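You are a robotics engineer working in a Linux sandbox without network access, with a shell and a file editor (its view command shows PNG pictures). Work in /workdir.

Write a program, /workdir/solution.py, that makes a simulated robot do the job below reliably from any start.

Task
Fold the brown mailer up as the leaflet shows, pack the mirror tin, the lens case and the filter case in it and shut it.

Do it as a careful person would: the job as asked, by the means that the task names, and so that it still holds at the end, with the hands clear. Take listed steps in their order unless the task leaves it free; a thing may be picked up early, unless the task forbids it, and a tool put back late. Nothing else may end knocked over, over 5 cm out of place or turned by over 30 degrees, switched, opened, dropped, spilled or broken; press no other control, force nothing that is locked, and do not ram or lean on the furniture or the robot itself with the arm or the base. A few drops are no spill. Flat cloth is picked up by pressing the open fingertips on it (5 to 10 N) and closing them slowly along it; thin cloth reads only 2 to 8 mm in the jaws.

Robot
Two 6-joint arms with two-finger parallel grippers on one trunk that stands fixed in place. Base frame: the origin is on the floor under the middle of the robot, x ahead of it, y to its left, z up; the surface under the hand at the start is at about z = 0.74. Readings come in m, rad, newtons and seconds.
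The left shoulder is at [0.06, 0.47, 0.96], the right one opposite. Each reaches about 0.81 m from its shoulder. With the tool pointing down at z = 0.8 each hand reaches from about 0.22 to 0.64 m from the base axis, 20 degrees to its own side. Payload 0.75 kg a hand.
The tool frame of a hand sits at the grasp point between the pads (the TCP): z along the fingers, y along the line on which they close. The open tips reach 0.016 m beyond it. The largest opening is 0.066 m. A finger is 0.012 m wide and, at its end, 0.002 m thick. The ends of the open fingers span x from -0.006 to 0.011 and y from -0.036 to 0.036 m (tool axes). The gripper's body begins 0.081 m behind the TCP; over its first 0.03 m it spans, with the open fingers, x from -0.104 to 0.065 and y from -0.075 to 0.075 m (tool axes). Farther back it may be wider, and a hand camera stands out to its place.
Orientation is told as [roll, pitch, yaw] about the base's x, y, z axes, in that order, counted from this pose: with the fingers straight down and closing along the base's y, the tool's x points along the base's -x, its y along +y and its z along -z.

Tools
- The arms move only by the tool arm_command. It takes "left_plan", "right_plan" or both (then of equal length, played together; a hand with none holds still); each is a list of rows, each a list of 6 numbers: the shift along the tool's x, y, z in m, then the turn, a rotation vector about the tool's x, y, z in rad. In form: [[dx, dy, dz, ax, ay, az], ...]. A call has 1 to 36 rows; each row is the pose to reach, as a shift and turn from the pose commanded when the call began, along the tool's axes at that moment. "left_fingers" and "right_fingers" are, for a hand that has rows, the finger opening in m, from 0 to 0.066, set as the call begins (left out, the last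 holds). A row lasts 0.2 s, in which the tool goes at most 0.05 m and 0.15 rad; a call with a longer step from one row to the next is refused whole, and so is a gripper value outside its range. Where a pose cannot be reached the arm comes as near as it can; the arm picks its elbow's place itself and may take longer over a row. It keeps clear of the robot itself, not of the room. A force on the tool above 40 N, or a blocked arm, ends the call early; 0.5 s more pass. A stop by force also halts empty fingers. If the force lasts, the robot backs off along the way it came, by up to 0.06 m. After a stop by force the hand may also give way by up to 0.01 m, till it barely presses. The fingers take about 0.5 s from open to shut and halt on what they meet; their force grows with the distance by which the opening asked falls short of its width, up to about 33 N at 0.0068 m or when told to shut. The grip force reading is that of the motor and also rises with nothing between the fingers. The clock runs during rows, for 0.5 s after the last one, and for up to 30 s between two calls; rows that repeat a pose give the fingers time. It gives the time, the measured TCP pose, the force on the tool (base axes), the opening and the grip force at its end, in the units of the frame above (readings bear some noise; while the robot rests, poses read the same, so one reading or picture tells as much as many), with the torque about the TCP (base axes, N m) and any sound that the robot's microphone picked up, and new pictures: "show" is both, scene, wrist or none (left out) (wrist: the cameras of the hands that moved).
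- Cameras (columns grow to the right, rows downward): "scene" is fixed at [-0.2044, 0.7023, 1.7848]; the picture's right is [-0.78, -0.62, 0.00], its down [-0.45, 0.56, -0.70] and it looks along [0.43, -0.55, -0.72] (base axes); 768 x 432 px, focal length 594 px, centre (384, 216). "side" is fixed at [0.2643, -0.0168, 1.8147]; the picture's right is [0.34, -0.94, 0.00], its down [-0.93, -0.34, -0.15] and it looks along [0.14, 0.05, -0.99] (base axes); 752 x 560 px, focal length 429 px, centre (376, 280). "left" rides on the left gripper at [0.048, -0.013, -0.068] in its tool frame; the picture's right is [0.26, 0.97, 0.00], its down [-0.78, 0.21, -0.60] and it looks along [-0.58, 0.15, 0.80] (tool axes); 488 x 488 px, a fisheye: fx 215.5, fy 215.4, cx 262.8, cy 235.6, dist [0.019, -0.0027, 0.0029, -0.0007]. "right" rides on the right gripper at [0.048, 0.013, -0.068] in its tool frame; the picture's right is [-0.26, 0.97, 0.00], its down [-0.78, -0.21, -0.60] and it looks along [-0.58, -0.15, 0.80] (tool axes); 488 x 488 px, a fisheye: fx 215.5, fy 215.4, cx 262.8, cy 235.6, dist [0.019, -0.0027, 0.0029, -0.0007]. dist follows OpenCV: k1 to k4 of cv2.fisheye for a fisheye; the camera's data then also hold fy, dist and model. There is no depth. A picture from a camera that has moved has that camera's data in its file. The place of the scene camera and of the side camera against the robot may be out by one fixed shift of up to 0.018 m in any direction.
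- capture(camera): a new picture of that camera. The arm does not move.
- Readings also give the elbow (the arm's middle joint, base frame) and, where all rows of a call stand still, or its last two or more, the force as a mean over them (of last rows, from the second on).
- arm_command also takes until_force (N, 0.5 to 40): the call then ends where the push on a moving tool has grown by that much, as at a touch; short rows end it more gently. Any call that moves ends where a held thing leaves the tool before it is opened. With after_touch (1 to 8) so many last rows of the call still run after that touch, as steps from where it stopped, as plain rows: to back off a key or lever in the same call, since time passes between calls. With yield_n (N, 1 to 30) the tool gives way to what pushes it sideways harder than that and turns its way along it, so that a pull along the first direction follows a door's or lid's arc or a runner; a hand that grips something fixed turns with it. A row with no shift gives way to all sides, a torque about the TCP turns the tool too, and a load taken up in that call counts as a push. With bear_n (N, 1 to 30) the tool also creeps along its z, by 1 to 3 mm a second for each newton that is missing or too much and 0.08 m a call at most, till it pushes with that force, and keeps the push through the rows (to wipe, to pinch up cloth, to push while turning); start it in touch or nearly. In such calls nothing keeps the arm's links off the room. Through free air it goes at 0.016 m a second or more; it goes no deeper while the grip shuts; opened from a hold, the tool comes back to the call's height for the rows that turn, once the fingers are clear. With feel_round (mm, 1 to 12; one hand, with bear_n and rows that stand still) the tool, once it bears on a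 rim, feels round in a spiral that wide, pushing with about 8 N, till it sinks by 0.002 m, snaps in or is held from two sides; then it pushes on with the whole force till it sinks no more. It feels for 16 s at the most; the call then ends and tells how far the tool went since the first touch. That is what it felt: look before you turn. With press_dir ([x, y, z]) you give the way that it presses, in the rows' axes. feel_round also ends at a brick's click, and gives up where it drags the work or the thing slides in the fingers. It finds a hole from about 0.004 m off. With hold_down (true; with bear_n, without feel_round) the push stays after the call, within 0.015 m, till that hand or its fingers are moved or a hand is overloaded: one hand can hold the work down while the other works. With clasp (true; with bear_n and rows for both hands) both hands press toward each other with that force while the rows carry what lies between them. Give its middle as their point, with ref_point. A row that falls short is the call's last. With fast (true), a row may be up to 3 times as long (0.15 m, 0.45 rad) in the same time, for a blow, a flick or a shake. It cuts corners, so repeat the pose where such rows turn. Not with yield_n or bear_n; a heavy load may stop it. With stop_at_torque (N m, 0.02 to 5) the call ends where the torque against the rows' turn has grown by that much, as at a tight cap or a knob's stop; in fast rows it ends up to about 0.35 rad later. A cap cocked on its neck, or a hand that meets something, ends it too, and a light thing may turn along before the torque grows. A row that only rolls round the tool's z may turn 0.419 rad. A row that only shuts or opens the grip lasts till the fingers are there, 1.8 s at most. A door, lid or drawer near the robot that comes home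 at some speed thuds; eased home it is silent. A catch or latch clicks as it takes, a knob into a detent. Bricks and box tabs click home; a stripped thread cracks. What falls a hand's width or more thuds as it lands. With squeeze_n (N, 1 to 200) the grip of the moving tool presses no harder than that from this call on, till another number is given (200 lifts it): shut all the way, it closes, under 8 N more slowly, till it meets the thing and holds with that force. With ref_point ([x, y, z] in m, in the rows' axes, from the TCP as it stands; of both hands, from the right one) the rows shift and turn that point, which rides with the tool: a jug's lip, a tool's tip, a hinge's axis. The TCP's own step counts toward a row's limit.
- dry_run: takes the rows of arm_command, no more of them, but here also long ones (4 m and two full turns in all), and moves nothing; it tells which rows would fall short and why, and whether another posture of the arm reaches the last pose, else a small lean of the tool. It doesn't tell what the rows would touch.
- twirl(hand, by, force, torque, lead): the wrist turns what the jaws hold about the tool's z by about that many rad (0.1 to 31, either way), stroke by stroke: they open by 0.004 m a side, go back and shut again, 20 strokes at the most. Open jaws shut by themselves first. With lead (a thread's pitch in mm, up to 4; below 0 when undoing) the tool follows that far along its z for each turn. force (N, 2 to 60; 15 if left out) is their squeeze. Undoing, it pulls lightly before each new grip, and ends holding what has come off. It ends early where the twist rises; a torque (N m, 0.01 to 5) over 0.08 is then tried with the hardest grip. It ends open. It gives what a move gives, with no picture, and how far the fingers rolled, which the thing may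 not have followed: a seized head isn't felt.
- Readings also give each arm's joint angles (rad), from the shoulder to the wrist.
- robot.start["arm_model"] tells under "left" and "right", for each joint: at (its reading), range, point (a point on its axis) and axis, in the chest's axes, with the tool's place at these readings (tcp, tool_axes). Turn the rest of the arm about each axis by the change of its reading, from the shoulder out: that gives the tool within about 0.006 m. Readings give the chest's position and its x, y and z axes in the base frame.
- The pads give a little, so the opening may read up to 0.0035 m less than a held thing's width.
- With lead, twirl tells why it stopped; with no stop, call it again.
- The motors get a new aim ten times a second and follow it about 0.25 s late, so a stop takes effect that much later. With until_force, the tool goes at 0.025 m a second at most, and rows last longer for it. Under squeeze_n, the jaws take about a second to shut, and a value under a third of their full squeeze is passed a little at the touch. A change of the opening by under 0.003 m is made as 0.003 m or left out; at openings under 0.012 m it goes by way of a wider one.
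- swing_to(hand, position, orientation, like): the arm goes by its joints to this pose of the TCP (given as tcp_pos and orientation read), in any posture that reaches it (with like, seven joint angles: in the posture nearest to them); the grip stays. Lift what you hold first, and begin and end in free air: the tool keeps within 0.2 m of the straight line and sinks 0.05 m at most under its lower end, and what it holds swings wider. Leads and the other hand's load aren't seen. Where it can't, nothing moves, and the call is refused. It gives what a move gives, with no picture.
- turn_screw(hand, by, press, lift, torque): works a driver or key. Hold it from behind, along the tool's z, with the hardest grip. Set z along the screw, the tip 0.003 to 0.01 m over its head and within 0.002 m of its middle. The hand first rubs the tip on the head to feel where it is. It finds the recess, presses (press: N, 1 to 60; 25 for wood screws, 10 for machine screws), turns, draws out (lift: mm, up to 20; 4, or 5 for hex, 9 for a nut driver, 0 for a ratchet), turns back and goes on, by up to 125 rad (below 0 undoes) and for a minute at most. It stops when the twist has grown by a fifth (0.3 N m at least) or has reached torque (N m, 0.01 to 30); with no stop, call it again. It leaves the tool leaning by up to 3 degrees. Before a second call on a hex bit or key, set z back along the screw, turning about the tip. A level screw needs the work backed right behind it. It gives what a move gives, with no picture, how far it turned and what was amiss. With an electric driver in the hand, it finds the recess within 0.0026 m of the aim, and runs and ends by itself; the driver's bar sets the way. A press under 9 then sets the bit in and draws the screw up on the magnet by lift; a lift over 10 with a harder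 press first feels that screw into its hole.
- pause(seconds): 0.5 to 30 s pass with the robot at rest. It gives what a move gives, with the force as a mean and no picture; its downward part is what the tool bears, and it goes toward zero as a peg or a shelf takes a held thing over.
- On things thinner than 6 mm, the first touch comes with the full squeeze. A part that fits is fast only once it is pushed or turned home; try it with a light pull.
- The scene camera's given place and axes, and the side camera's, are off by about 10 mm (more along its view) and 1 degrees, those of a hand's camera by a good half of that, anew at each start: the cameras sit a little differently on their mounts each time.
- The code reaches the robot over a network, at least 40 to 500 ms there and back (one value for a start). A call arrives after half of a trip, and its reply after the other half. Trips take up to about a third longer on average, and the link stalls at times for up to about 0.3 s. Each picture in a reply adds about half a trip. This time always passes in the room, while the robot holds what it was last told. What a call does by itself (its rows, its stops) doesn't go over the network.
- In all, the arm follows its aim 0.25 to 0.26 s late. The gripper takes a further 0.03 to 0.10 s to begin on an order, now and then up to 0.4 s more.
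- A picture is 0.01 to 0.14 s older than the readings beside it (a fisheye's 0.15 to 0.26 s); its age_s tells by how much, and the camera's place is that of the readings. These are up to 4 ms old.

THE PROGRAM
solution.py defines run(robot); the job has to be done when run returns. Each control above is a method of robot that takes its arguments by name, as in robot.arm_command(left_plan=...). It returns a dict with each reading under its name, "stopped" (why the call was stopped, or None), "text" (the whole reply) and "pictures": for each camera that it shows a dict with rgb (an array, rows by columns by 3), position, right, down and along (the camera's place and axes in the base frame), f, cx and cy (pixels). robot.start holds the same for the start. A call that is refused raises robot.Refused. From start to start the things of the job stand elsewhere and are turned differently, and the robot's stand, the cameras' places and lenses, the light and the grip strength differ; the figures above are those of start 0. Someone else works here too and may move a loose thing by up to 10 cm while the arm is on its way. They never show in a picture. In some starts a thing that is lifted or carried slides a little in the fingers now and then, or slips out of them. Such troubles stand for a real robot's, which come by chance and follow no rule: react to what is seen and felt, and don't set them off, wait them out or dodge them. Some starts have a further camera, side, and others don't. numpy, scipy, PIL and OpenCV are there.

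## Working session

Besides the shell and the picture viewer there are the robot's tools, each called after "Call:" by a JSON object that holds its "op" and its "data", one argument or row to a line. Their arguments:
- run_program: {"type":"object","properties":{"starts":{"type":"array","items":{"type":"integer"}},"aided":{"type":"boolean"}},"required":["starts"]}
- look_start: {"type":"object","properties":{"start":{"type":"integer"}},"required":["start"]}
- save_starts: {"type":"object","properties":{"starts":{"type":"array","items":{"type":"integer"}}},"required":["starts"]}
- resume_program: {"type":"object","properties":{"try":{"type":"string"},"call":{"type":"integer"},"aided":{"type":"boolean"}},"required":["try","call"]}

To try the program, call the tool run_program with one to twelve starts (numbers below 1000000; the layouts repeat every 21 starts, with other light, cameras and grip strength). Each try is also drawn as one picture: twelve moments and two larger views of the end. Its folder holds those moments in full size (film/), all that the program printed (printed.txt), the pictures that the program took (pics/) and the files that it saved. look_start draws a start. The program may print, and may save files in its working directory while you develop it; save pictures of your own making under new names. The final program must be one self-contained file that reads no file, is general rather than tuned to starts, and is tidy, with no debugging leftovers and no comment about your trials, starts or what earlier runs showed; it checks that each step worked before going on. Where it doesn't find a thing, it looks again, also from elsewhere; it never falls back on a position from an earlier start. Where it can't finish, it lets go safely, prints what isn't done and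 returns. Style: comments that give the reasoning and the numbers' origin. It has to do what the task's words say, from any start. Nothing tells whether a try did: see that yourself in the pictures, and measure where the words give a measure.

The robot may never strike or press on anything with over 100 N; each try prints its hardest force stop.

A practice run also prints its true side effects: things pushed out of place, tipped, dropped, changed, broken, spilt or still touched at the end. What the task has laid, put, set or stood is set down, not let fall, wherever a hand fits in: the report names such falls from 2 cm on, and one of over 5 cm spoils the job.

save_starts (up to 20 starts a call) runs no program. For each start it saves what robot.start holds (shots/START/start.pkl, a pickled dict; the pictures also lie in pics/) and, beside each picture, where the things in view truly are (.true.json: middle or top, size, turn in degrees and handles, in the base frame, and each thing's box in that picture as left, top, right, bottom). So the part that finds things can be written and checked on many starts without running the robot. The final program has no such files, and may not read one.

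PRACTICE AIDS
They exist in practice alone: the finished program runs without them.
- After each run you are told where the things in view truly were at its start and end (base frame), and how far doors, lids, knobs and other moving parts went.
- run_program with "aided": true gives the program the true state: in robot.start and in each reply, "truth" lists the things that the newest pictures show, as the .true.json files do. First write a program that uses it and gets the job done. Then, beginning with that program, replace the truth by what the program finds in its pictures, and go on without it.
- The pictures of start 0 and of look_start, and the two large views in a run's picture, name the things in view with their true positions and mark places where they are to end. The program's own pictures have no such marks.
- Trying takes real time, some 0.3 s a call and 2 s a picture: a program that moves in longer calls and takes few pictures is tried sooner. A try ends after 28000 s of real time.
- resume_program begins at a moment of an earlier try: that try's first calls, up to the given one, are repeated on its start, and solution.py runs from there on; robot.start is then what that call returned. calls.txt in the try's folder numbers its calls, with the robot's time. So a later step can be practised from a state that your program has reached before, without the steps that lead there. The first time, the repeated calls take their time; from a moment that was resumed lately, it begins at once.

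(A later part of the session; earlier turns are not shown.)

Call:
{"op": "run_program", "data": {
  "starts": [57,61,62,63,64,65,66,67,68,69]
}}

```text
start 57: the program ran to its end; ended at 1134 s after 441 calls; force stops 0; side effects: none; picture: runs/073_start57/film.png
truly, at the start (base frame, m): brown mailer middle [0.404, 0.127, 0.741], turned 158.0 degrees; mirror tin middle [0.568, 0.445, 0.748], turned 21.0 degrees; brown mailer inside top [0.402, 0.123, 0.743], turned 158.0 degrees; lens case middle [0.353, 0.51, 0.748], turned -56.0 degrees; filter case middle [0.455, -0.242, 0.748], turned -30.0 degrees; brown mailer lid middle [0.344, -0.021, 0.741], turned to -0.0 degrees (shut 90.0, open 0.0); brown mailer tuck flap middle [0.316, -0.09, 0.741], turned to -0.0 degrees (shut 90.0, open 0.0); brown mailer back wall middle [0.374, 0.052, 0.741], turned to -0.0 degrees (shut 90.0, open 0.0); brown mailer left lid wing middle [0.439, -0.06, 0.741], turned to 0.0 degrees (shut 90.0, open 0.0); brown mailer right lid wing middle [0.248, 0.018, 0.741], turned to 0.0 degrees (shut 90.0, open 0.0); brown mailer left back ear middle [0.478, 0.012, 0.741], turned to 0.0 degrees (shut 90.0, open 0.0); brown mailer right back ear middle [0.27, 0.096, 0.741], turned to 0.0 degrees (shut 90.0, open 0.0); brown mailer right front ear middle [0.33, 0.243, 0.741], turned to -0.0 degrees (shut 90.0, open 0.0); brown mailer left outer wall middle [0.517, 0.081, 0.741], turned to -0.0 degrees (shut 90.0, open 0.0); brown mailer right outer wall middle [0.29, 0.173, 0.741], turned to -0.0 degrees (shut 90.0, open 0.0); brown mailer right inner wall middle [0.231, 0.197, 0.741], turned to -0.0 degrees (shut 90.0, open 0.0)
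truly, at the end (base frame, m): brown mailer middle [0.393, -0.004, 0.741], turned -91.0 degrees; mirror tin middle [0.415, 0.049, 0.751], turned -130.0 degrees; brown mailer inside top [0.397, -0.004, 0.743], turned -91.0 degrees; lens case middle [0.414, -0.053, 0.751], turned 88.0 degrees; brown mailer right wall top middle [0.391, -0.094, 0.799], turned to 94.0 degrees (shut 90.0, open 0.0); brown mailer left wall top middle [0.394, 0.087, 0.799], turned to 92.0 degrees (shut 90.0, open 0.0); brown mailer right outer wall middle [0.391, -0.097, 0.771], turned to 89.5 degrees (shut 90.0, open 0.0); brown mailer right lid wing middle [0.393, -0.085, 0.776], turned to 93.0 degrees (shut 90.0, open 0.0); brown mailer right inner wall middle [0.392, -0.09, 0.771], turned to 85.3 degrees (shut 90.0, open 0.0); brown mailer left outer wall middle [0.394, 0.09, 0.771], turned to 89.5 degrees (shut 90.0, open 0.0); brown mailer right back ear middle [0.42, -0.094, 0.769], turned to 89.5 degrees (shut 90.0, open 0.0); brown mailer right front ear middle [0.362, -0.093, 0.769], turned to 89.5 degrees (shut 90.0, open 0.0); brown mailer left lid wing middle [0.395, 0.077, 0.776], turned to 93.3 degrees (shut 90.0, open 0.0); brown mailer left inner wall middle [0.394, 0.083, 0.771], turned to 87.3 degrees (shut 90.0, open 0.0); brown mailer left front ear middle [0.365, 0.087, 0.769], turned to 89.4 degrees (shut 90.0, open 0.0); brown mailer left back ear middle [0.422, 0.086, 0.769], turned to 89.5 degrees (shut 90.0, open 0.0)
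truly, parts that move: brown mailer lid turns from 90 (shut) to 0 (open) degrees: -0 at the start, -28.8 to 91.5 on the way, 91.5 at the end; brown mailer tuck flap turns from 90 (shut) to 0 (open) degrees: -0 at the start, -0 to 115.4 on the way, 88 at the end; brown mailer back wall turns from 90 (shut) to 0 (open) degrees: -0 at the start, -0 to 92.4 on the way, 91.2 at the end; brown mailer left lid wing turns from 90 (shut) to 0 (open) degrees: 0 at the start, -0.3 to 172 on the way, 93.3 at the end; brown mailer right lid wing turns from 90 (shut) to 0 (open) degrees: 0 at the start, -20.1 to 172 on the way, 93 at the end; brown mailer left back ear turns from 90 (shut) to 0 (open) degrees: 0 at the start, -11 to 172 on the way, 89.5 at the end; brown mailer right back ear turns from 90 (shut) to 0 (open) degrees: 0 at the start, -11 to 172 on the way, 89.5 at the end; brown mailer right front ear turns from 90 (shut) to 0 (open) degrees: -0 at the start, -51.7 to 172 on the way, 89.5 at the end
left [] 1133.5

start 61: the program ran to its end; ended at 1228 s after 484 calls; force stops 0; side effects: none; picture: runs/073_start61/film.png
truly, at the start (base frame, m): brown mailer middle [0.462, 0.005, 0.741], turned 107.0 degrees; mirror tin middle [0.295, 0.203, 0.748], turned 44.0 degrees; brown mailer inside top [0.459, 0.004, 0.743], turned 107.0 degrees; lens case middle [0.244, 0.32, 0.748], turned 148.0 degrees; filter case middle [0.329, -0.279, 0.748], turned 117.0 degrees; brown mailer left lid wing middle [0.34, -0.14, 0.741], turned to 0.0 degrees (shut 90.0, open 0.0); brown mailer lid middle [0.31, -0.042, 0.741], turned to -0.0 degrees (shut 90.0, open 0.0); brown mailer left back ear middle [0.42, -0.126, 0.741], turned to 0.0 degrees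 (shut 90.0, open 0.0); brown mailer right inner wall middle [0.408, 0.183, 0.741], turned to -0.0 degrees (shut 90.0, open 0.0); brown mailer tuck flap middle [0.238, -0.064, 0.741], turned to -0.0 degrees (shut 90.0, open 0.0); brown mailer back wall middle [0.385, -0.019, 0.741], turned to -0.0 degrees (shut 90.0, open 0.0); brown mailer right wall top middle [0.417, 0.153, 0.741], turned to -0.0 degrees (shut 90.0, open 0.0); brown mailer right outer wall middle [0.426, 0.122, 0.741], turned to -0.0 degrees (shut 90.0, open 0.0); brown mailer right front ear middle [0.505, 0.136, 0.741], turned to -0.0 degrees (shut 90.0, open 0.0); brown mailer left outer wall middle [0.498, -0.112, 0.741], turned to -0.0 degrees (shut 90.0, open 0.0); brown mailer left wall top middle [0.508, -0.143, 0.741], turned to -0.0 degrees (shut 90.0, open 0.0)
truly, at the end (base frame, m): brown mailer middle [0.389, 0.001, 0.741], turned -89.0 degrees; mirror tin middle [0.408, 0.052, 0.751], turned -87.0 degrees; brown mailer inside top [0.393, 0.001, 0.743], turned -89.0 degrees; lens case middle [0.413, -0.048, 0.751], turned 1.0 degrees; filter case middle [0.389, 0.001, 0.751], turned -179.0 degrees; brown mailer right wall top middle [0.39, -0.089, 0.799], turned to 94.9 degrees (shut 90.0, open 0.0); brown mailer left wall top middle [0.387, 0.091, 0.799], turned to 92.4 degrees (shut 90.0, open 0.0); brown mailer right outer wall middle [0.391, -0.093, 0.771], turned to 89.5 degrees (shut 90.0, open 0.0); brown mailer right lid wing middle [0.391, -0.08, 0.776], turned to 93.8 degrees (shut 90.0, open 0.0); brown mailer left outer wall middle [0.387, 0.094, 0.771], turned to 89.5 degrees (shut 90.0, open 0.0); brown mailer right inner wall middle [0.39, -0.086, 0.771], turned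 to 84.4 degrees (shut 90.0, open 0.0); brown mailer right back ear middle [0.419, -0.089, 0.769], turned to 89.5 degrees (shut 90.0, open 0.0); brown mailer right front ear middle [0.361, -0.09, 0.769], turned to 89.4 degrees (shut 90.0, open 0.0); brown mailer left lid wing middle [0.389, 0.081, 0.776], turned to 93.5 degrees (shut 90.0, open 0.0); brown mailer left inner wall middle [0.388, 0.087, 0.771], turned to 86.9 degrees (shut 90.0, open 0.0); brown mailer left back ear middle [0.416, 0.091, 0.769], turned to 89.5 degrees (shut 90.0, open 0.0)
truly, parts that move: brown mailer left lid wing turns from 90 (shut) to 0 (open) degrees: 0 at the start, 0 to 172 on the way, 93.5 at the end; brown mailer lid turns from 90 (shut) to 0 (open) degrees: -0 at the start, -20.2 to 91.5 on the way, 91.5 at the end; brown mailer left back ear turns from 90 (shut) to 0 (open) degrees: 0 at the start, -12.9 to 172 on the way, 89.5 at the end; brown mailer right inner wall turns from 90 (shut) to 0 (open) degrees: -0 at the start, -0 to 109.4 on the way, 84.4 at the end; brown mailer tuck flap turns from 90 (shut) to 0 (open) degrees: -0 at the start, -0 to 117.8 on the way, 88 at the end; brown mailer back wall turns from 90 (shut) to 0 (open) degrees: -0 at the start, -0 to 91.5 on the way, 91.2 at the end; brown mailer right wall top turns from 90 (shut) to 0 (open) degrees: -0 at the start, -0.1 to 99 on the way, 94.9 at the end; brown mailer right outer wall turns from 90 (shut) to 0 (open) degrees: -0 at the start, -0 to 90.5 on the way, 89.5 at the end
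A step was broken off: the filter case is not in the fingers.
left [] 1228.4

start 62: the program ran to its end; ended at 1230 s after 480 calls; force stops 0; side effects: none; picture: runs/073_start62/film.png
truly, at the start (base frame, m): brown mailer middle [0.426, -0.11, 0.741], turned 141.0 degrees; mirror tin middle [0.291, 0.131, 0.748], turned -139.0 degrees; brown mailer inside top [0.424, -0.113, 0.743], turned 141.0 degrees; lens case middle [0.343, 0.306, 0.748], turned -21.0 degrees; filter case middle [0.499, -0.353, 0.748], turned -176.0 degrees; brown mailer left lid wing middle [0.405, -0.299, 0.741], turned to 0.0 degrees (shut 90.0, open 0.0); brown mailer left back ear middle [0.463, -0.243, 0.741], turned to 0.0 degrees (shut 90.0, open 0.0); brown mailer right front ear middle [0.389, 0.022, 0.741], turned to -0.0 degrees (shut 90.0, open 0.0); brown mailer right inner wall middle [0.282, 0.008, 0.741], turned to -0.0 degrees (shut 90.0, open 0.0); brown mailer right wall top middle [0.306, -0.012, 0.741], turned to -0.0 degrees (shut 90.0, open 0.0); brown mailer lid middle [0.325, -0.234, 0.741], turned to -0.0 degrees (shut 90.0, open 0.0); brown mailer right outer wall middle [0.331, -0.033, 0.741], turned to -0.0 degrees (shut 90.0, open 0.0); brown mailer back wall middle [0.375, -0.173, 0.741], turned to -0.0 degrees (shut 90.0, open 0.0); brown mailer tuck flap middle [0.278, -0.292, 0.741], turned to -0.0 degrees (shut 90.0, open 0.0); brown mailer left outer wall middle [0.521, -0.188, 0.741], turned to -0.0 degrees (shut 90.0, open 0.0); brown mailer left wall top middle [0.546, -0.208, 0.741], turned to -0.0 degrees (shut 90.0, open 0.0)
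truly, at the end (base frame, m): brown mailer middle [0.386, -0.004, 0.741], turned -93.0 degrees; mirror tin middle [0.408, 0.043, 0.751], turned 94.0 degrees; brown mailer inside top [0.39, -0.004, 0.743], turned -93.0 degrees; lens case middle [0.402, -0.054, 0.751], turned 178.0 degrees; filter case middle [0.382, -0.007, 0.751], turned -2.0 degrees; brown mailer left wall top middle [0.39, 0.086, 0.799], turned to 92.2 degrees (shut 90.0, open 0.0); brown mailer right wall top middle [0.381, -0.094, 0.799], turned to 94.9 degrees (shut 90.0, open 0.0); brown mailer left outer wall middle [0.39, 0.09, 0.771], turned to 89.5 degrees (shut 90.0, open 0.0); brown mailer right outer wall middle [0.381, -0.097, 0.771], turned to 89.5 degrees (shut 90.0, open 0.0); brown mailer left lid wing middle [0.391, 0.077, 0.776], turned to 93.9 degrees (shut 90.0, open 0.0); brown mailer left inner wall middle [0.39, 0.082, 0.771], turned to 87.1 degrees (shut 90.0, open 0.0); brown mailer right lid wing middle [0.383, -0.085, 0.776], turned to 93.4 degrees (shut 90.0, open 0.0); brown mailer right back ear middle [0.41, -0.095, 0.769], turned to 89.5 degrees (shut 90.0, open 0.0); brown mailer left front ear middle [0.361, 0.088, 0.769], turned to 89.4 degrees (shut 90.0, open 0.0); brown mailer right inner wall middle [0.382, -0.09, 0.771], turned to 84.4 degrees (shut 90.0, open 0.0); brown mailer left back ear middle [0.418, 0.085, 0.769], turned to 89.5 degrees (shut 90.0, open 0.0)
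truly, parts that move: brown mailer left lid wing turns from 90 (shut) to 0 (open) degrees: 0 at the start, 0 to 172 on the way, 93.9 at the end; brown mailer left back ear turns from 90 (shut) to 0 (open) degrees: 0 at the start, -12.6 to 172 on the way, 89.5 at the end; brown mailer right front ear turns from 90 (shut) to 0 (open) degrees: -0 at the start, -57.5 to 172 on the way, 89.4 at the end; brown mailer right inner wall turns from 90 (shut) to 0 (open) degrees: -0 at the start, -0 to 108.7 on the way, 84.4 at the end; brown mailer right wall top turns from 90 (shut) to 0 (open) degrees: -0 at the start, -0.3 to 99.3 on the way, 94.9 at the end; brown mailer lid turns from 90 (shut) to 0 (open) degrees: -0 at the start, -25.1 to 91.5 on the way, 91.5 at the end; brown mailer right outer wall turns from 90 (shut) to 0 (open) degrees: -0 at the start, -0 to 90.5 on the way, 89.5 at the end; brown mailer back wall turns from 90 (shut) to 0 (open) degrees: -0 at the start, -0 to 91.3 on the way, 91.2 at the end
left [] 1229.5

start 63: the program ran to its end; ended at 1207 s after 463 calls; force stops 0; side effects: none; picture: runs/073_start63/film.png
truly, at the start (base frame, m): brown mailer middle [0.479, -0.033, 0.741], turned 115.0 degrees; mirror tin middle [0.416, 0.387, 0.748], turned -90.0 degrees; brown mailer inside top [0.475, -0.035, 0.743], turned 115.0 degrees; lens case middle [0.579, 0.35, 0.748], turned -40.0 degrees; filter case middle [0.321, -0.344, 0.748], turned 132.0 degrees; brown mailer lid middle [0.334, -0.1, 0.741], turned to -0.0 degrees (shut 90.0, open 0.0); brown mailer back wall middle [0.405, -0.067, 0.741], turned to -0.0 degrees (shut 90.0, open 0.0); brown mailer right lid wing middle [0.291, -0.006, 0.741],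 turned to 0.0 degrees (shut 90.0, open 0.0); brown mailer tuck flap middle [0.265, -0.131, 0.741], turned to -0.0 degrees (shut 90.0, open 0.0); brown mailer right back ear middle [0.36, 0.036, 0.741], turned to 0.0 degrees (shut 90.0, open 0.0); brown mailer left lid wing middle [0.376, -0.193, 0.741], turned to 0.0 degrees (shut 90.0, open 0.0); brown mailer left back ear middle [0.454, -0.168, 0.741], turned to 0.0 degrees (shut 90.0, open 0.0); brown mailer right outer wall middle [0.428, 0.078, 0.741], turned to -0.0 degrees (shut 90.0, open 0.0); brown mailer left outer wall middle [0.53, -0.145, 0.741], turned to -0.0 degrees (shut 90.0, open 0.0); brown mailer right wall top middle [0.414, 0.108, 0.741], turned to -0.0 degrees (shut 90.0, open 0.0); brown mailer front wall middle [0.552, 0.0, 0.741], turned to 0.0 degrees (shut 90.0, open 0.0)
truly, at the end (base frame, m): brown mailer middle [0.391, 0.005, 0.741], turned -88.0 degrees; mirror tin middle [0.408, 0.058, 0.751], turned 106.0 degrees; lens case middle [0.418, -0.043, 0.751], turned -177.0 degrees; filter case middle [0.39, 0.002, 0.751], turned 1.0 degrees; brown mailer right wall top middle [0.395, -0.085, 0.8], turned to 86.9 degrees (shut 90.0, open 0.0); brown mailer left wall top middle [0.388, 0.095, 0.799], turned to 92.5 degrees (shut 90.0, open 0.0); brown mailer right outer wall middle [0.395, -0.089, 0.771], turned to 89.5 degrees (shut 90.0, open 0.0); brown mailer left outer wall middle [0.388, 0.098, 0.771], turned to 89.5 degrees (shut 90.0, open 0.0); brown mailer right inner wall middle [0.394, -0.082, 0.772], turned to 92.4 degrees (shut 90.0, open 0.0); brown mailer right lid wing middle [0.395, -0.076, 0.776], turned to 93.8 degrees (shut 90.0, open 0.0); brown mailer left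 lid wing middle [0.39, 0.085, 0.776], turned to 93.7 degrees (shut 90.0, open 0.0); brown mailer left inner wall middle [0.388, 0.091, 0.771], turned to 86.7 degrees (shut 90.0, open 0.0); brown mailer right front ear middle [0.365, -0.086, 0.769], turned to 89.6 degrees (shut 90.0, open 0.0); brown mailer left back ear middle [0.417, 0.096, 0.769], turned to 89.5 degrees (shut 90.0, open 0.0); brown mailer right back ear middle [0.423, -0.084, 0.769], turned to 89.5 degrees (shut 90.0, open 0.0); brown mailer left front ear middle [0.359, 0.094, 0.769], turned to 89.5 degrees (shut 90.0, open 0.0)
truly, parts that move: brown mailer lid turns from 90 (shut) to 0 (open) degrees: -0 at the start, -26.2 to 91.5 on the way, 91.5 at the end; brown mailer back wall turns from 90 (shut) to 0 (open) degrees: -0 at the start, -0 to 91.5 on the way, 91.2 at the end; brown mailer right lid wing turns from 90 (shut) to 0 (open) degrees: 0 at the start, -20.8 to 172 on the way, 93.8 at the end; brown mailer tuck flap turns from 90 (shut) to 0 (open) degrees: -0 at the start, -0 to 119.1 on the way, 88 at the end; brown mailer right back ear turns from 90 (shut) to 0 (open) degrees: 0 at the start, -12.3 to 172 on the way, 89.5 at the end; brown mailer left lid wing turns from 90 (shut) to 0 (open) degrees: 0 at the start, 0 to 172 on the way, 93.7 at the end; brown mailer left back ear turns from 90 (shut) to 0 (open) degrees: 0 at the start, -12.3 to 172 on the way, 89.5 at the end; brown mailer right outer wall turns from 90 (shut) to 0 (open) degrees: -0 at the start, -0 to 90.5 on the way, 89.5 at the end
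left [] 1206.9

start 64: the program ran to its end; ended at 1302 s after 485 calls; force stops 0; side effects: none; picture: runs/073_start64/film.png
truly, at the start (base frame, m): brown mailer middle [0.326, 0.106, 0.741], turned -130.0 degrees; mirror tin middle [0.317, 0.327, 0.748], turned 178.0 degrees; brown mailer inside top [0.329, 0.103, 0.743], turned -130.0 degrees; lens case middle [0.363, 0.402, 0.748], turned -169.0 degrees; filter case middle [0.468, -0.187, 0.748], turned 139.0 degrees; brown mailer right outer wall middle [0.247, 0.011, 0.741], turned to -0.0 degrees (shut 90.0, open 0.0); brown mailer right back ear middle [0.315, -0.031, 0.741], turned to 0.0 degrees (shut 90.0, open 0.0); brown mailer right wall top middle [0.227, -0.013, 0.741], turned to -0.0 degrees (shut 90.0, open 0.0); brown mailer back wall middle [0.388, 0.054, 0.741], turned to -0.0 degrees (shut 90.0, open 0.0); brown mailer right inner wall middle [0.206, -0.037, 0.741], turned to -0.0 degrees (shut 90.0, open 0.0); brown mailer right front ear middle [0.193, 0.07, 0.741], turned to -0.0 degrees (shut 90.0, open 0.0); brown mailer right lid wing middle [0.382, -0.076, 0.741], turned to 0.0 degrees (shut 90.0, open 0.0); brown mailer front wall middle [0.264, 0.157, 0.741], turned to 0.0 degrees (shut 90.0, open 0.0); brown mailer lid middle [0.448, 0.003, 0.741], turned to -0.0 degrees (shut 90.0, open 0.0); brown mailer left back ear middle [0.459, 0.141, 0.741], turned to 0.0 degrees (shut 90.0, open 0.0); brown mailer left outer wall middle [0.404, 0.2, 0.741], turned to -0.0 degrees (shut 90.0, open 0.0)
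truly, at the end (base frame, m): brown mailer middle [0.385, 0.002, 0.741], turned -93.0 degrees; mirror tin middle [0.407, 0.053, 0.751], turned 27.0 degrees; lens case middle [0.404, -0.05, 0.751], turned -5.0 degrees; filter case middle [0.386, 0.003, 0.751], turned -5.0 degrees; brown mailer right wall top middle [0.381, -0.088, 0.799], turned to 94.8 degrees (shut 90.0, open 0.0); brown mailer left wall top middle [0.39, 0.092, 0.799], turned to 93.4 degrees (shut 90.0, open 0.0); brown mailer right outer wall middle [0.38, -0.091, 0.771], turned to 89.5 degrees (shut 90.0, open 0.0); brown mailer left outer wall middle [0.391, 0.096, 0.771], turned to 89.5 degrees (shut 90.0, open 0.0); brown mailer right lid wing middle [0.382, -0.078, 0.776], turned to 94.3 degrees (shut 90.0, open 0.0); brown mailer right inner wall middle [0.381, -0.084, 0.771], turned to 84.5 degrees (shut 90.0, open 0.0); brown mailer right back ear middle [0.409, -0.089, 0.769], turned to 89.5 degrees (shut 90.0, open 0.0); brown mailer left lid wing middle [0.391, 0.083, 0.776], turned to 93.6 degrees (shut 90.0, open 0.0); brown mailer left inner wall middle [0.39, 0.089, 0.771], turned to 85.9 degrees (shut 90.0, open 0.0); brown mailer left front ear middle [0.361, 0.094, 0.769], turned to 89.4 degrees (shut 90.0, open 0.0); brown mailer right front ear middle [0.351, -0.086, 0.769], turned to 89.4 degrees (shut 90.0, open 0.0); brown mailer left back ear middle [0.419, 0.091, 0.769], turned to 89.5 degrees (shut 90.0, open 0.0)
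truly, parts that move: brown mailer right outer wall turns from 90 (shut) to 0 (open) degrees: -0 at the start, -0 to 90.5 on the way, 89.5 at the end; brown mailer right back ear turns from 90 (shut) to 0 (open) degrees: 0 at the start, -12.6 to 172 on the way, 89.5 at the end; brown mailer right wall top turns from 90 (shut) to 0 (open) degrees: -0 at the start, -0.1 to 98.2 on the way, 94.8 at the end; brown mailer back wall turns from 90 (shut) to 0 (open) degrees: -0 at the start, -0 to 91.3 on the way, 91.2 at the end; brown mailer right inner wall turns from 90 (shut) to 0 (open) degrees: -0 at the start, -0 to 108.4 on the way, 84.5 at the end; brown mailer right front ear turns from 90 (shut) to 0 (open) degrees: -0 at the start, -46.7 to 172 on the way, 89.4 at the end; brown mailer right lid wing turns from 90 (shut) to 0 (open) degrees: 0 at the start, -19.8 to 172 on the way, 94.3 at the end; brown mailer front wall turns from 90 (shut) to 0 (open) degrees: 0 at the start, 0 to 153.1 on the way, 89.2 at the end
A step was broken off: the mirror tin is not in the fingers.
left [] 1302.1

start 65: the program ran to its end; ended at 1255 s after 482 calls; force stops 0; side effects: none; picture: runs/073_start65/film.png
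truly, at the start (base frame, m): brown mailer middle [0.407, 0.029, 0.741], turned -135.0 degrees; mirror tin middle [0.465, 0.251, 0.748], turned -93.0 degrees; brown mailer inside top [0.409, 0.026, 0.743], turned -135.0 degrees; lens case middle [0.392, 0.385, 0.748], turned -44.0 degrees; filter case middle [0.41, -0.237, 0.748], turned 112.0 degrees; brown mailer left front ear middle [0.43, 0.165, 0.741], turned to -0.0 degrees (shut 90.0, open 0.0); brown mailer right outer wall middle [0.32, -0.058, 0.741], turned to -0.0 degrees (shut 90.0, open 0.0); brown mailer right back ear middle [0.383, -0.106, 0.741], turned to 0.0 degrees (shut 90.0, open 0.0); brown mailer right wall top middle [0.297, -0.081, 0.741], turned to -0.0 degrees (shut 90.0, open 0.0); brown mailer right inner wall middle [0.275, -0.103, 0.741], turned to 0.0 degrees (shut 90.0, open 0.0); brown mailer right front ear middle [0.271, 0.005, 0.741], turned to -0.0 degrees (shut 90.0, open 0.0); brown mailer front wall middle [0.35, 0.086, 0.741], turned to 0.0 degrees (shut 90.0, open 0.0); brown mailer right lid wing middle [0.447, -0.157, 0.741], turned to 0.0 degrees (shut 90.0, open 0.0); brown mailer back wall middle [0.464, -0.028, 0.741], turned to -0.0 degrees (shut 90.0, open 0.0); brown mailer left outer wall middle [0.493, 0.116, 0.741], turned to -0.0 degrees (shut 90.0, open 0.0); brown mailer left wall top middle [0.516, 0.139, 0.741], turned to -0.0 degrees (shut 90.0, open 0.0)
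truly, at the end (base frame, m): brown mailer middle [0.38, -0.007, 0.741], turned -91.0 degrees; mirror tin middle [0.4, 0.047, 0.751], turned 117.0 degrees; brown mailer inside top [0.384, -0.007, 0.743], turned -91.0 degrees; lens case middle [0.399, -0.053, 0.751], turned 180.0 degrees; filter case middle [0.379, -0.004, 0.751], turned 180.0 degrees; brown mailer right wall top middle [0.379, -0.097, 0.799], turned to 94.9 degrees (shut 90.0, open 0.0); brown mailer left wall top middle [0.381, 0.083, 0.799], turned to 93.2 degrees (shut 90.0, open 0.0); brown mailer right outer wall middle [0.379, -0.1, 0.771], turned to 89.5 degrees (shut 90.0, open 0.0); brown mailer right lid wing middle [0.38, -0.088, 0.776], turned to 93.4 degrees (shut 90.0, open 0.0); brown mailer right inner wall middle [0.379, -0.093, 0.771], turned to 84.4 degrees (shut 90.0, open 0.0); brown mailer left outer wall middle [0.381, 0.087, 0.771], turned to 89.5 degrees (shut 90.0, open 0.0); brown mailer right back ear middle [0.408, -0.097, 0.769], turned to 89.5 degrees (shut 90.0, open 0.0); brown mailer right front ear middle [0.35, -0.097, 0.769], turned to 89.4 degrees (shut 90.0, open 0.0); brown mailer left lid wing middle [0.382, 0.074, 0.776], turned to 93.5 degrees (shut 90.0, open 0.0); brown mailer left inner wall middle [0.381, 0.08, 0.771], turned to 86.0 degrees (shut 90.0, open 0.0); brown mailer left back ear middle [0.409, 0.083, 0.769], turned to 89.5 degrees (shut 90.0, open 0.0)
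truly, parts that move: brown mailer left front ear turns from 90 (shut) to 0 (open) degrees: -0 at the start, -46.4 to 172 on the way, 89.4 at the end; brown mailer right outer wall turns from 90 (shut) to 0 (open) degrees: -0 at the start, -0 to 90.6 on the way, 89.5 at the end; brown mailer right back ear turns from 90 (shut) to 0 (open) degrees: 0 at the start, -10.6 to 172 on the way, 89.5 at the end; brown mailer right wall top turns from 90 (shut) to 0 (open) degrees: -0 at the start, -0.2 to 98.7 on the way, 94.9 at the end; brown mailer right inner wall turns from 90 (shut) to 0 (open) degrees: 0 at the start, 0 to 110.2 on the way, 84.4 at the end; brown mailer right front ear turns from 90 (shut) to 0 (open) degrees: -0 at the start, -46.4 to 172 on the way, 89.4 at the end; brown mailer front wall turns from 90 (shut) to 0 (open) degrees: 0 at the start, 0 to 153.1 on the way, 89.3 at the end; brown mailer right lid wing turns from 90 (shut) to 0 (open) degrees: 0 at the start, -20.1 to 172 on the way, 93.4 at the end
left [] 1254.3

start 66: the program ran to its end; ended at 1346 s after 480 calls; force stops 0; side effects: none; picture: runs/073_start66/film.png
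truly, at the start (base frame, m): brown mailer middle [0.482, 0.209, 0.741], turned 110.0 degrees; mirror tin middle [0.28, 0.343, 0.748], turned -66.0 degrees; brown mailer inside top [0.478, 0.208, 0.743], turned 110.0 degrees; lens case middle [0.316, 0.469, 0.748], turned -122.0 degrees; filter case middle [0.332, -0.181, 0.748], turned 97.0 degrees; brown mailer tuck flap middle [0.261, 0.13, 0.741], turned to -0.0 degrees (shut 90.0, open 0.0); brown mailer left lid wing middle [0.366, 0.058, 0.741], turned to 0.0 degrees (shut 90.0, open 0.0); brown mailer lid middle [0.332, 0.155, 0.741], turned to -0.0 degrees (shut 90.0, open 0.0); brown mailer left back ear middle [0.446, 0.076, 0.741], turned to 0.0 degrees (shut 90.0, open 0.0); brown mailer back wall middle [0.406, 0.182, 0.741], turned to -0.0 degrees (shut 90.0, open 0.0); brown mailer right lid wing middle [0.297, 0.252, 0.741], turned to 0.0 degrees (shut 90.0, open 0.0); brown mailer left outer wall middle [0.523, 0.094, 0.741], turned to -0.0 degrees (shut 90.0, open 0.0); brown mailer left wall top middle [0.534, 0.063, 0.741], turned to -0.0 degrees (shut 90.0, open 0.0); brown mailer right back ear middle [0.369, 0.288, 0.741], turned to 0.0 degrees (shut 90.0, open 0.0); brown mailer left inner wall middle [0.545, 0.034, 0.741], turned to -0.0 degrees (shut 90.0, open 0.0); brown mailer right inner wall middle [0.419, 0.384, 0.741], turned to -0.0 degrees (shut 90.0, open 0.0)
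truly, at the end (base frame, m): brown mailer middle [0.397, -0.006, 0.741], turned -96.0 degrees; mirror tin middle [0.423, 0.041, 0.751], turned 135.0 degrees; lens case middle [0.413, -0.056, 0.751], turned 80.0 degrees; filter case middle [0.393, -0.007, 0.751], turned 175.0 degrees; brown mailer left wall top middle [0.407, 0.083, 0.799], turned to 91.9 degrees (shut 90.0, open 0.0); brown mailer right wall top middle [0.388, -0.096, 0.799], turned to 90.6 degrees (shut 90.0, open 0.0); brown mailer left outer wall middle [0.407, 0.087, 0.771], turned to 89.5 degrees (shut 90.0, open 0.0); brown mailer right outer wall middle [0.387, -0.099, 0.771], turned to 89.5 degrees (shut 90.0, open 0.0); brown mailer left front ear middle [0.377, 0.086, 0.769], turned to 89.5 degrees (shut 90.0, open 0.0); brown mailer left lid wing middle [0.407, 0.074, 0.776], turned to 94.2 degrees (shut 90.0, open 0.0); brown mailer right back ear middle [0.416, -0.099, 0.769], turned to 89.5 degrees (shut 90.0, open 0.0); brown mailer left inner wall middle [0.406, 0.08, 0.771], turned to 87.4 degrees (shut 90.0, open 0.0); brown mailer right lid wing middle [0.39, -0.087, 0.776], turned to 93.9 degrees (shut 90.0, open 0.0); brown mailer right inner wall middle [0.388, -0.092, 0.771], turned to 88.7 degrees (shut 90.0, open 0.0); brown mailer left back ear middle [0.435, 0.08, 0.769], turned to 89.5 degrees (shut 90.0, open 0.0); brown mailer right front ear middle [0.358, -0.093, 0.769], turned to 89.7 degrees (shut 90.0, open 0.0)
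truly, parts that move: brown mailer tuck flap turns from 90 (shut) to 0 (open) degrees: -0 at the start, -0 to 118.4 on the way, 88 at the end; brown mailer left lid wing turns from 90 (shut) to 0 (open) degrees: 0 at the start, -0.4 to 172 on the way, 94.2 at the end; brown mailer lid turns from 90 (shut) to 0 (open) degrees: -0 at the start, -24.8 to 91.5 on the way, 91.5 at the end; brown mailer left back ear turns from 90 (shut) to 0 (open) degrees: 0 at the start, -13.1 to 172 on the way, 89.5 at the end; brown mailer back wall turns from 90 (shut) to 0 (open) degrees: -0 at the start, -0.1 to 91.3 on the way, 91.2 at the end; brown mailer right lid wing turns from 90 (shut) to 0 (open) degrees: 0 at the start, -20.1 to 172 on the way, 93.9 at the end; brown mailer left outer wall turns from 90 (shut) to 0 (open) degrees: -0 at the start, -0.2 to 90.5 on the way, 89.5 at the end; brown mailer left wall top turns from 90 (shut) to 0 (open) degrees: -0 at the start, -0.2 to 99.8 on the way, 91.9 at the end
left [] 1345.2

start 67: the program ran to its end; ended at 1278 s after 489 calls; force stops 0; side effects: none; picture: runs/073_start67/film.png
truly, at the start (base frame, m): brown mailer middle [0.391, -0.054, 0.741], turned -32.0 degrees; mirror tin middle [0.255, 0.248, 0.748], turned -85.0 degrees; brown mailer inside top [0.393, -0.051, 0.743], turned -32.0 degrees; lens case middle [0.355, 0.378, 0.748], turned 31.0 degrees; filter case middle [0.333, -0.304, 0.748], turned -173.0 degrees; brown mailer front wall middle [0.348, -0.122, 0.741], turned to 0.0 degrees (shut 90.0, open 0.0); brown mailer left lid wing middle [0.39, 0.136, 0.741], turned to 0.0 degrees (shut 90.0, open 0.0); brown mailer left front ear middle [0.254, -0.061, 0.741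], turned to -0.0 degrees (shut 90.0, open 0.0); brown mailer tuck flap middle [0.517, 0.144, 0.741], turned to -0.0 degrees (shut 90.0, open 0.0); brown mailer right front ear middle [0.444, -0.181, 0.741], turned to -0.0 degrees (shut 90.0, open 0.0); brown mailer left outer wall middle [0.288, 0.011, 0.741], turned to -0.0 degrees (shut 90.0, open 0.0); brown mailer lid middle [0.477, 0.08, 0.741], turned to -0.0 degrees (shut 90.0, open 0.0); brown mailer right outer wall middle [0.495, -0.12, 0.741], turned to -0.0 degrees (shut 90.0, open 0.0); brown mailer back wall middle [0.434, 0.014, 0.741], turned to -0.0 degrees (shut 90.0, open 0.0); brown mailer left wall top middle [0.26, 0.028, 0.741], turned to -0.0 degrees (shut 90.0, open 0.0); brown mailer left back ear middle [0.339, 0.073, 0.741], turned to 0.0 degrees (shut 90.0, open 0.0)
truly, at the end (base frame, m): brown mailer middle [0.398, 0.002, 0.741], turned -92.0 degrees; mirror tin middle [0.42, 0.053, 0.751], turned 109.0 degrees; brown mailer inside top [0.402, 0.001, 0.743], turned -92.0 degrees; lens case middle [0.416, -0.047, 0.751], turned -92.0 degrees; filter case middle [0.395, 0.001, 0.751], turned -2.0 degrees; brown mailer right wall top middle [0.395, -0.089, 0.799], turned to 94.8 degrees (shut 90.0, open 0.0); brown mailer left wall top middle [0.402, 0.092, 0.799], turned to 94.4 degrees (shut 90.0, open 0.0); brown mailer right outer wall middle [0.395, -0.092, 0.771], turned to 89.5 degrees (shut 90.0, open 0.0); brown mailer left outer wall middle [0.402, 0.095, 0.771], turned to 89.5 degrees (shut 90.0, open 0.0); brown mailer right inner wall middle [0.395, -0.085, 0.771], turned to 84.5 degrees (shut 90.0, open 0.0); brown mailer right lid wing middle [0.397, -0.077, 0.776],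 turned to 99.6 degrees (shut 90.0, open 0.0); brown mailer right back ear middle [0.423, -0.09, 0.769], turned to 89.5 degrees (shut 90.0, open 0.0); brown mailer left lid wing middle [0.403, 0.082, 0.776], turned to 93.5 degrees (shut 90.0, open 0.0); brown mailer left inner wall middle [0.402, 0.088, 0.771], turned to 84.9 degrees (shut 90.0, open 0.0); brown mailer left front ear middle [0.373, 0.093, 0.769], turned to 89.5 degrees (shut 90.0, open 0.0); brown mailer right front ear middle [0.366, -0.087, 0.769], turned to 89.4 degrees (shut 90.0, open 0.0)
truly, parts that move: brown mailer front wall turns from 90 (shut) to 0 (open) degrees: 0 at the start, 0 to 154.4 on the way, 89.3 at the end; brown mailer left lid wing turns from 90 (shut) to 0 (open) degrees: 0 at the start, 0 to 172 on the way, 93.5 at the end; brown mailer left front ear turns from 90 (shut) to 0 (open) degrees: -0 at the start, -51.3 to 172 on the way, 89.5 at the end; brown mailer tuck flap turns from 90 (shut) to 0 (open) degrees: -0 at the start, -0 to 111.7 on the way, 88 at the end; brown mailer right front ear turns from 90 (shut) to 0 (open) degrees: -0 at the start, -51.3 to 172 on the way, 89.4 at the end; brown mailer left outer wall turns from 90 (shut) to 0 (open) degrees: -0 at the start, -0.2 to 90.5 on the way, 89.5 at the end; brown mailer lid turns from 90 (shut) to 0 (open) degrees: -0 at the start, -30.8 to 91.5 on the way, 91.5 at the end; brown mailer right outer wall turns from 90 (shut) to 0 (open) degrees: -0 at the start, -0 to 90.5 on the way, 89.5 at the end
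left [] 1277.8

start 68: the program ran to its end; ended at 1203 s after 439 calls; force stops 0; side effects: none; picture: runs/073_start68/film.png
truly, at the start (base frame, m): brown mailer middle [0.396, 0.126, 0.741], turned -126.0 degrees; mirror tin middle [0.315, 0.36, 0.748], turned -167.0 degrees; brown mailer inside top [0.399, 0.124, 0.743], turned -126.0 degrees; lens case middle [0.395, 0.385, 0.748], turned 46.0 degrees; filter case middle [0.401, -0.162, 0.748], turned 40.0 degrees; brown mailer right wall top middle [0.305, 0.001, 0.741], turned to -0.0 degrees (shut 90.0, open 0.0); brown mailer right outer wall middle [0.324, 0.027, 0.741], turned to -0.0 degrees (shut 90.0, open 0.0); brown mailer right inner wall middle [0.286, -0.024, 0.741], turned to 0.0 degrees (shut 90.0, open 0.0); brown mailer right front ear middle [0.266, 0.082, 0.741], turned to -0.0 degrees (shut 90.0, open 0.0); brown mailer right back ear middle [0.394, -0.011, 0.741], turned to 0.0 degrees (shut 90.0, open 0.0); brown mailer front wall middle [0.331, 0.173, 0.741], turned to 0.0 degrees (shut 90.0, open 0.0); brown mailer back wall middle [0.461, 0.079, 0.741], turned to -0.0 degrees (shut 90.0, open 0.0); brown mailer right lid wing middle [0.464, -0.051, 0.741], turned to 0.0 degrees (shut 90.0, open 0.0); brown mailer lid middle [0.525, 0.033, 0.741], turned to -0.0 degrees (shut 90.0, open 0.0); brown mailer left front ear middle [0.398, 0.264, 0.741], turned to -0.0 degrees (shut 90.0, open 0.0); brown mailer left outer wall middle [0.468, 0.225, 0.741], turned to -0.0 degrees (shut 90.0, open 0.0)
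truly, at the end (base frame, m): brown mailer middle [0.387, -0.001, 0.741], turned -90.0 degrees; mirror tin middle [0.406, 0.051, 0.751], turned 43.0 degrees; brown mailer inside top [0.391, -0.001, 0.743], turned -90.0 degrees; lens case middle [0.408, -0.051, 0.751], turned -87.0 degrees; filter case middle [0.384, -0.001, 0.751], turned -178.0 degrees; brown mailer right wall top middle [0.387, -0.092, 0.799], turned to 94.7 degrees (shut 90.0, open 0.0); brown mailer left wall top middle [0.387, 0.089, 0.799], turned to 92.5 degrees (shut 90.0, open 0.0); brown mailer right outer wall middle [0.387, -0.095, 0.771], turned to 89.5 degrees (shut 90.0, open 0.0); brown mailer left outer wall middle [0.387, 0.092, 0.771], turned to 89.5 degrees (shut 90.0, open 0.0); brown mailer right lid wing middle [0.388, -0.082, 0.776], turned to 93.9 degrees (shut 90.0, open 0.0); brown mailer right inner wall middle [0.387, -0.088, 0.771], turned to 84.6 degrees (shut 90.0, open 0.0); brown mailer right back ear middle [0.416, -0.091, 0.769], turned to 89.5 degrees (shut 90.0, open 0.0); brown mailer left lid wing middle [0.388, 0.079, 0.776], turned to 94.2 degrees (shut 90.0, open 0.0); brown mailer left inner wall middle [0.387, 0.085, 0.771], turned to 86.8 degrees (shut 90.0, open 0.0); brown mailer left front ear middle [0.357, 0.089, 0.769], turned to 89.4 degrees (shut 90.0, open 0.0); brown mailer left back ear middle [0.415, 0.089, 0.769], turned to 89.5 degrees (shut 90.0, open 0.0)
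truly, parts that move: brown mailer right wall top turns from 90 (shut) to 0 (open) degrees: -0 at the start, -0.1 to 98.2 on the way, 94.7 at the end; brown mailer right outer wall turns from 90 (shut) to 0 (open) degrees: -0 at the start, -0 to 90.5 on the way, 89.5 at the end; brown mailer right inner wall turns from 90 (shut) to 0 (open) degrees: 0 at the start, 0 to 108.7 on the way, 84.6 at the end; brown mailer right front ear turns from 90 (shut) to 0 (open) degrees: -0 at the start, -51 to 172 on the way, 89.4 at the end; brown mailer right back ear turns from 90 (shut) to 0 (open) degrees: 0 at the start, -10.5 to 172 on the way, 89.5 at the end; brown mailer front wall turns from 90 (shut) to 0 (open) degrees: 0 at the start, 0 to 154.3 on the way, 89.3 at the end; brown mailer back wall turns from 90 (shut) to 0 (open) degrees: -0 at the start, -0 to 92.4 on the way, 91.2 at the end; brown mailer right lid wing turns from 90 (shut) to 0 (open) degrees: 0 at the start, -19.7 to 172 on the way, 93.9 at the end
A step was broken off: the filter case is not in the fingers.
left [] 1202.6

start 69: the program ran to its end; ended at 1301 s after 519 calls; force stops 1, the hardest at 40 N; side effects: none; picture: runs/073_start69/film.png
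truly, at the start (base frame, m): brown mailer middle [0.312, 0.051, 0.741], turned -112.0 degrees; mirror tin middle [0.268, 0.269, 0.748], turned -87.0 degrees; brown mailer inside top [0.316, 0.049, 0.743], turned -112.0 degrees; lens case middle [0.328, 0.388, 0.748], turned 98.0 degrees; filter case middle [0.384, -0.217, 0.748], turned 38.0 degrees; brown mailer right back ear middle [0.343, -0.083, 0.741], turned to 0.0 degrees (shut 90.0, open 0.0); brown mailer back wall middle [0.387, 0.02, 0.741], turned to -0.0 degrees (shut 90.0, open 0.0); brown mailer right outer wall middle [0.266, -0.063, 0.741], turned to -0.0 degrees (shut 90.0, open 0.0); brown mailer right lid wing middle [0.421, -0.105, 0.741], turned to 0.0 degrees (shut 90.0, open 0.0); brown mailer right wall top middle [0.254, -0.093, 0.741], turned to -0.0 degrees (shut 90.0, open 0.0); brown mailer lid middle [0.46, -0.01, 0.741], turned to -0.0 degrees (shut 90.0, open 0.0); brown mailer right inner wall middle [0.242, -0.122, 0.741], turned to -0.0 degrees (shut 90.0, open 0.0); brown mailer right front ear middle [0.196, -0.024, 0.741], turned to -0.0 degrees (shut 90.0, open 0.0); brown mailer front wall middle [0.238, 0.081, 0.741], turned to 0.0 degrees (shut 90.0, open 0.0); brown mailer tuck flap middle [0.529, -0.038, 0.741], turned to -0.0 degrees (shut 90.0, open 0.0); brown mailer left inner wall middle [0.383, 0.223, 0.741], turned to -0.0 degrees (shut 90.0, open 0.0)
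truly, at the end (base frame, m): brown mailer middle [0.386, -0.022, 0.741], turned -88.0 degrees; mirror tin middle [0.402, 0.029, 0.751], turned 124.0 degrees; brown mailer inside top [0.39, -0.021, 0.743], turned -88.0 degrees; lens case middle [0.408, -0.071, 0.751], turned -88.0 degrees; filter case middle [0.386, -0.021, 0.751], turned -178.0 degrees; brown mailer right wall top middle [0.388, -0.112, 0.799], turned to 94.8 degrees (shut 90.0, open 0.0); brown mailer left wall top middle [0.383, 0.069, 0.799], turned to 91.8 degrees (shut 90.0, open 0.0); brown mailer right outer wall middle [0.388, -0.115, 0.771], turned to 89.5 degrees (shut 90.0, open 0.0); brown mailer right lid wing middle [0.389, -0.102, 0.776], turned to 93.6 degrees (shut 90.0, open 0.0); brown mailer right inner wall middle [0.388, -0.108, 0.771], turned to 84.5 degrees (shut 90.0, open 0.0); brown mailer right back ear middle [0.417, -0.111, 0.769], turned to 89.5 degrees (shut 90.0, open 0.0); brown mailer right front ear middle [0.359, -0.113, 0.769], turned to 89.4 degrees (shut 90.0, open 0.0); brown mailer left outer wall middle [0.383, 0.072, 0.771], turned to 89.5 degrees (shut 90.0, open 0.0); brown mailer left lid wing middle [0.384, 0.059, 0.776], turned to 93.3 degrees (shut 90.0, open 0.0); brown mailer left inner wall middle [0.383, 0.065, 0.771], turned to 87.5 degrees (shut 90.0, open 0.0); brown mailer left back ear middle [0.411, 0.069, 0.769], turned to 89.5 degrees (shut 90.0, open 0.0)
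truly, parts that move: brown mailer right back ear turns from 90 (shut) to 0 (open) degrees: 0 at the start, -10.4 to 172 on the way, 89.5 at the end; brown mailer back wall turns from 90 (shut) to 0 (open) degrees: -0 at the start, -0.1 to 91.3 on the way, 91.2 at the end; brown mailer right outer wall turns from 90 (shut) to 0 (open) degrees: -0 at the start, -0 to 90.5 on the way, 89.5 at the end; brown mailer right lid wing turns from 90 (shut) to 0 (open) degrees: 0 at the start, -17.5 to 172 on the way, 93.6 at the end; brown mailer right wall top turns from 90 (shut) to 0 (open) degrees: -0 at the start, -0.1 to 99.3 on the way, 94.8 at the end; brown mailer lid turns from 90 (shut) to 0 (open) degrees: -0 at the start, -32.7 to 91.5 on the way, 91.5 at the end; brown mailer right inner wall turns from 90 (shut) to 0 (open) degrees: -0 at the start, -0 to 109 on the way, 84.5 at the end; brown mailer right front ear turns from 90 (shut) to 0 (open) degrees: -0 at the start, -39.2 to 172 on the way, 89.4 at the end
A step was broken off: a hand met too much force.
A step was broken off: the mirror tin is not in the fingers.
left [] 1300.7
```

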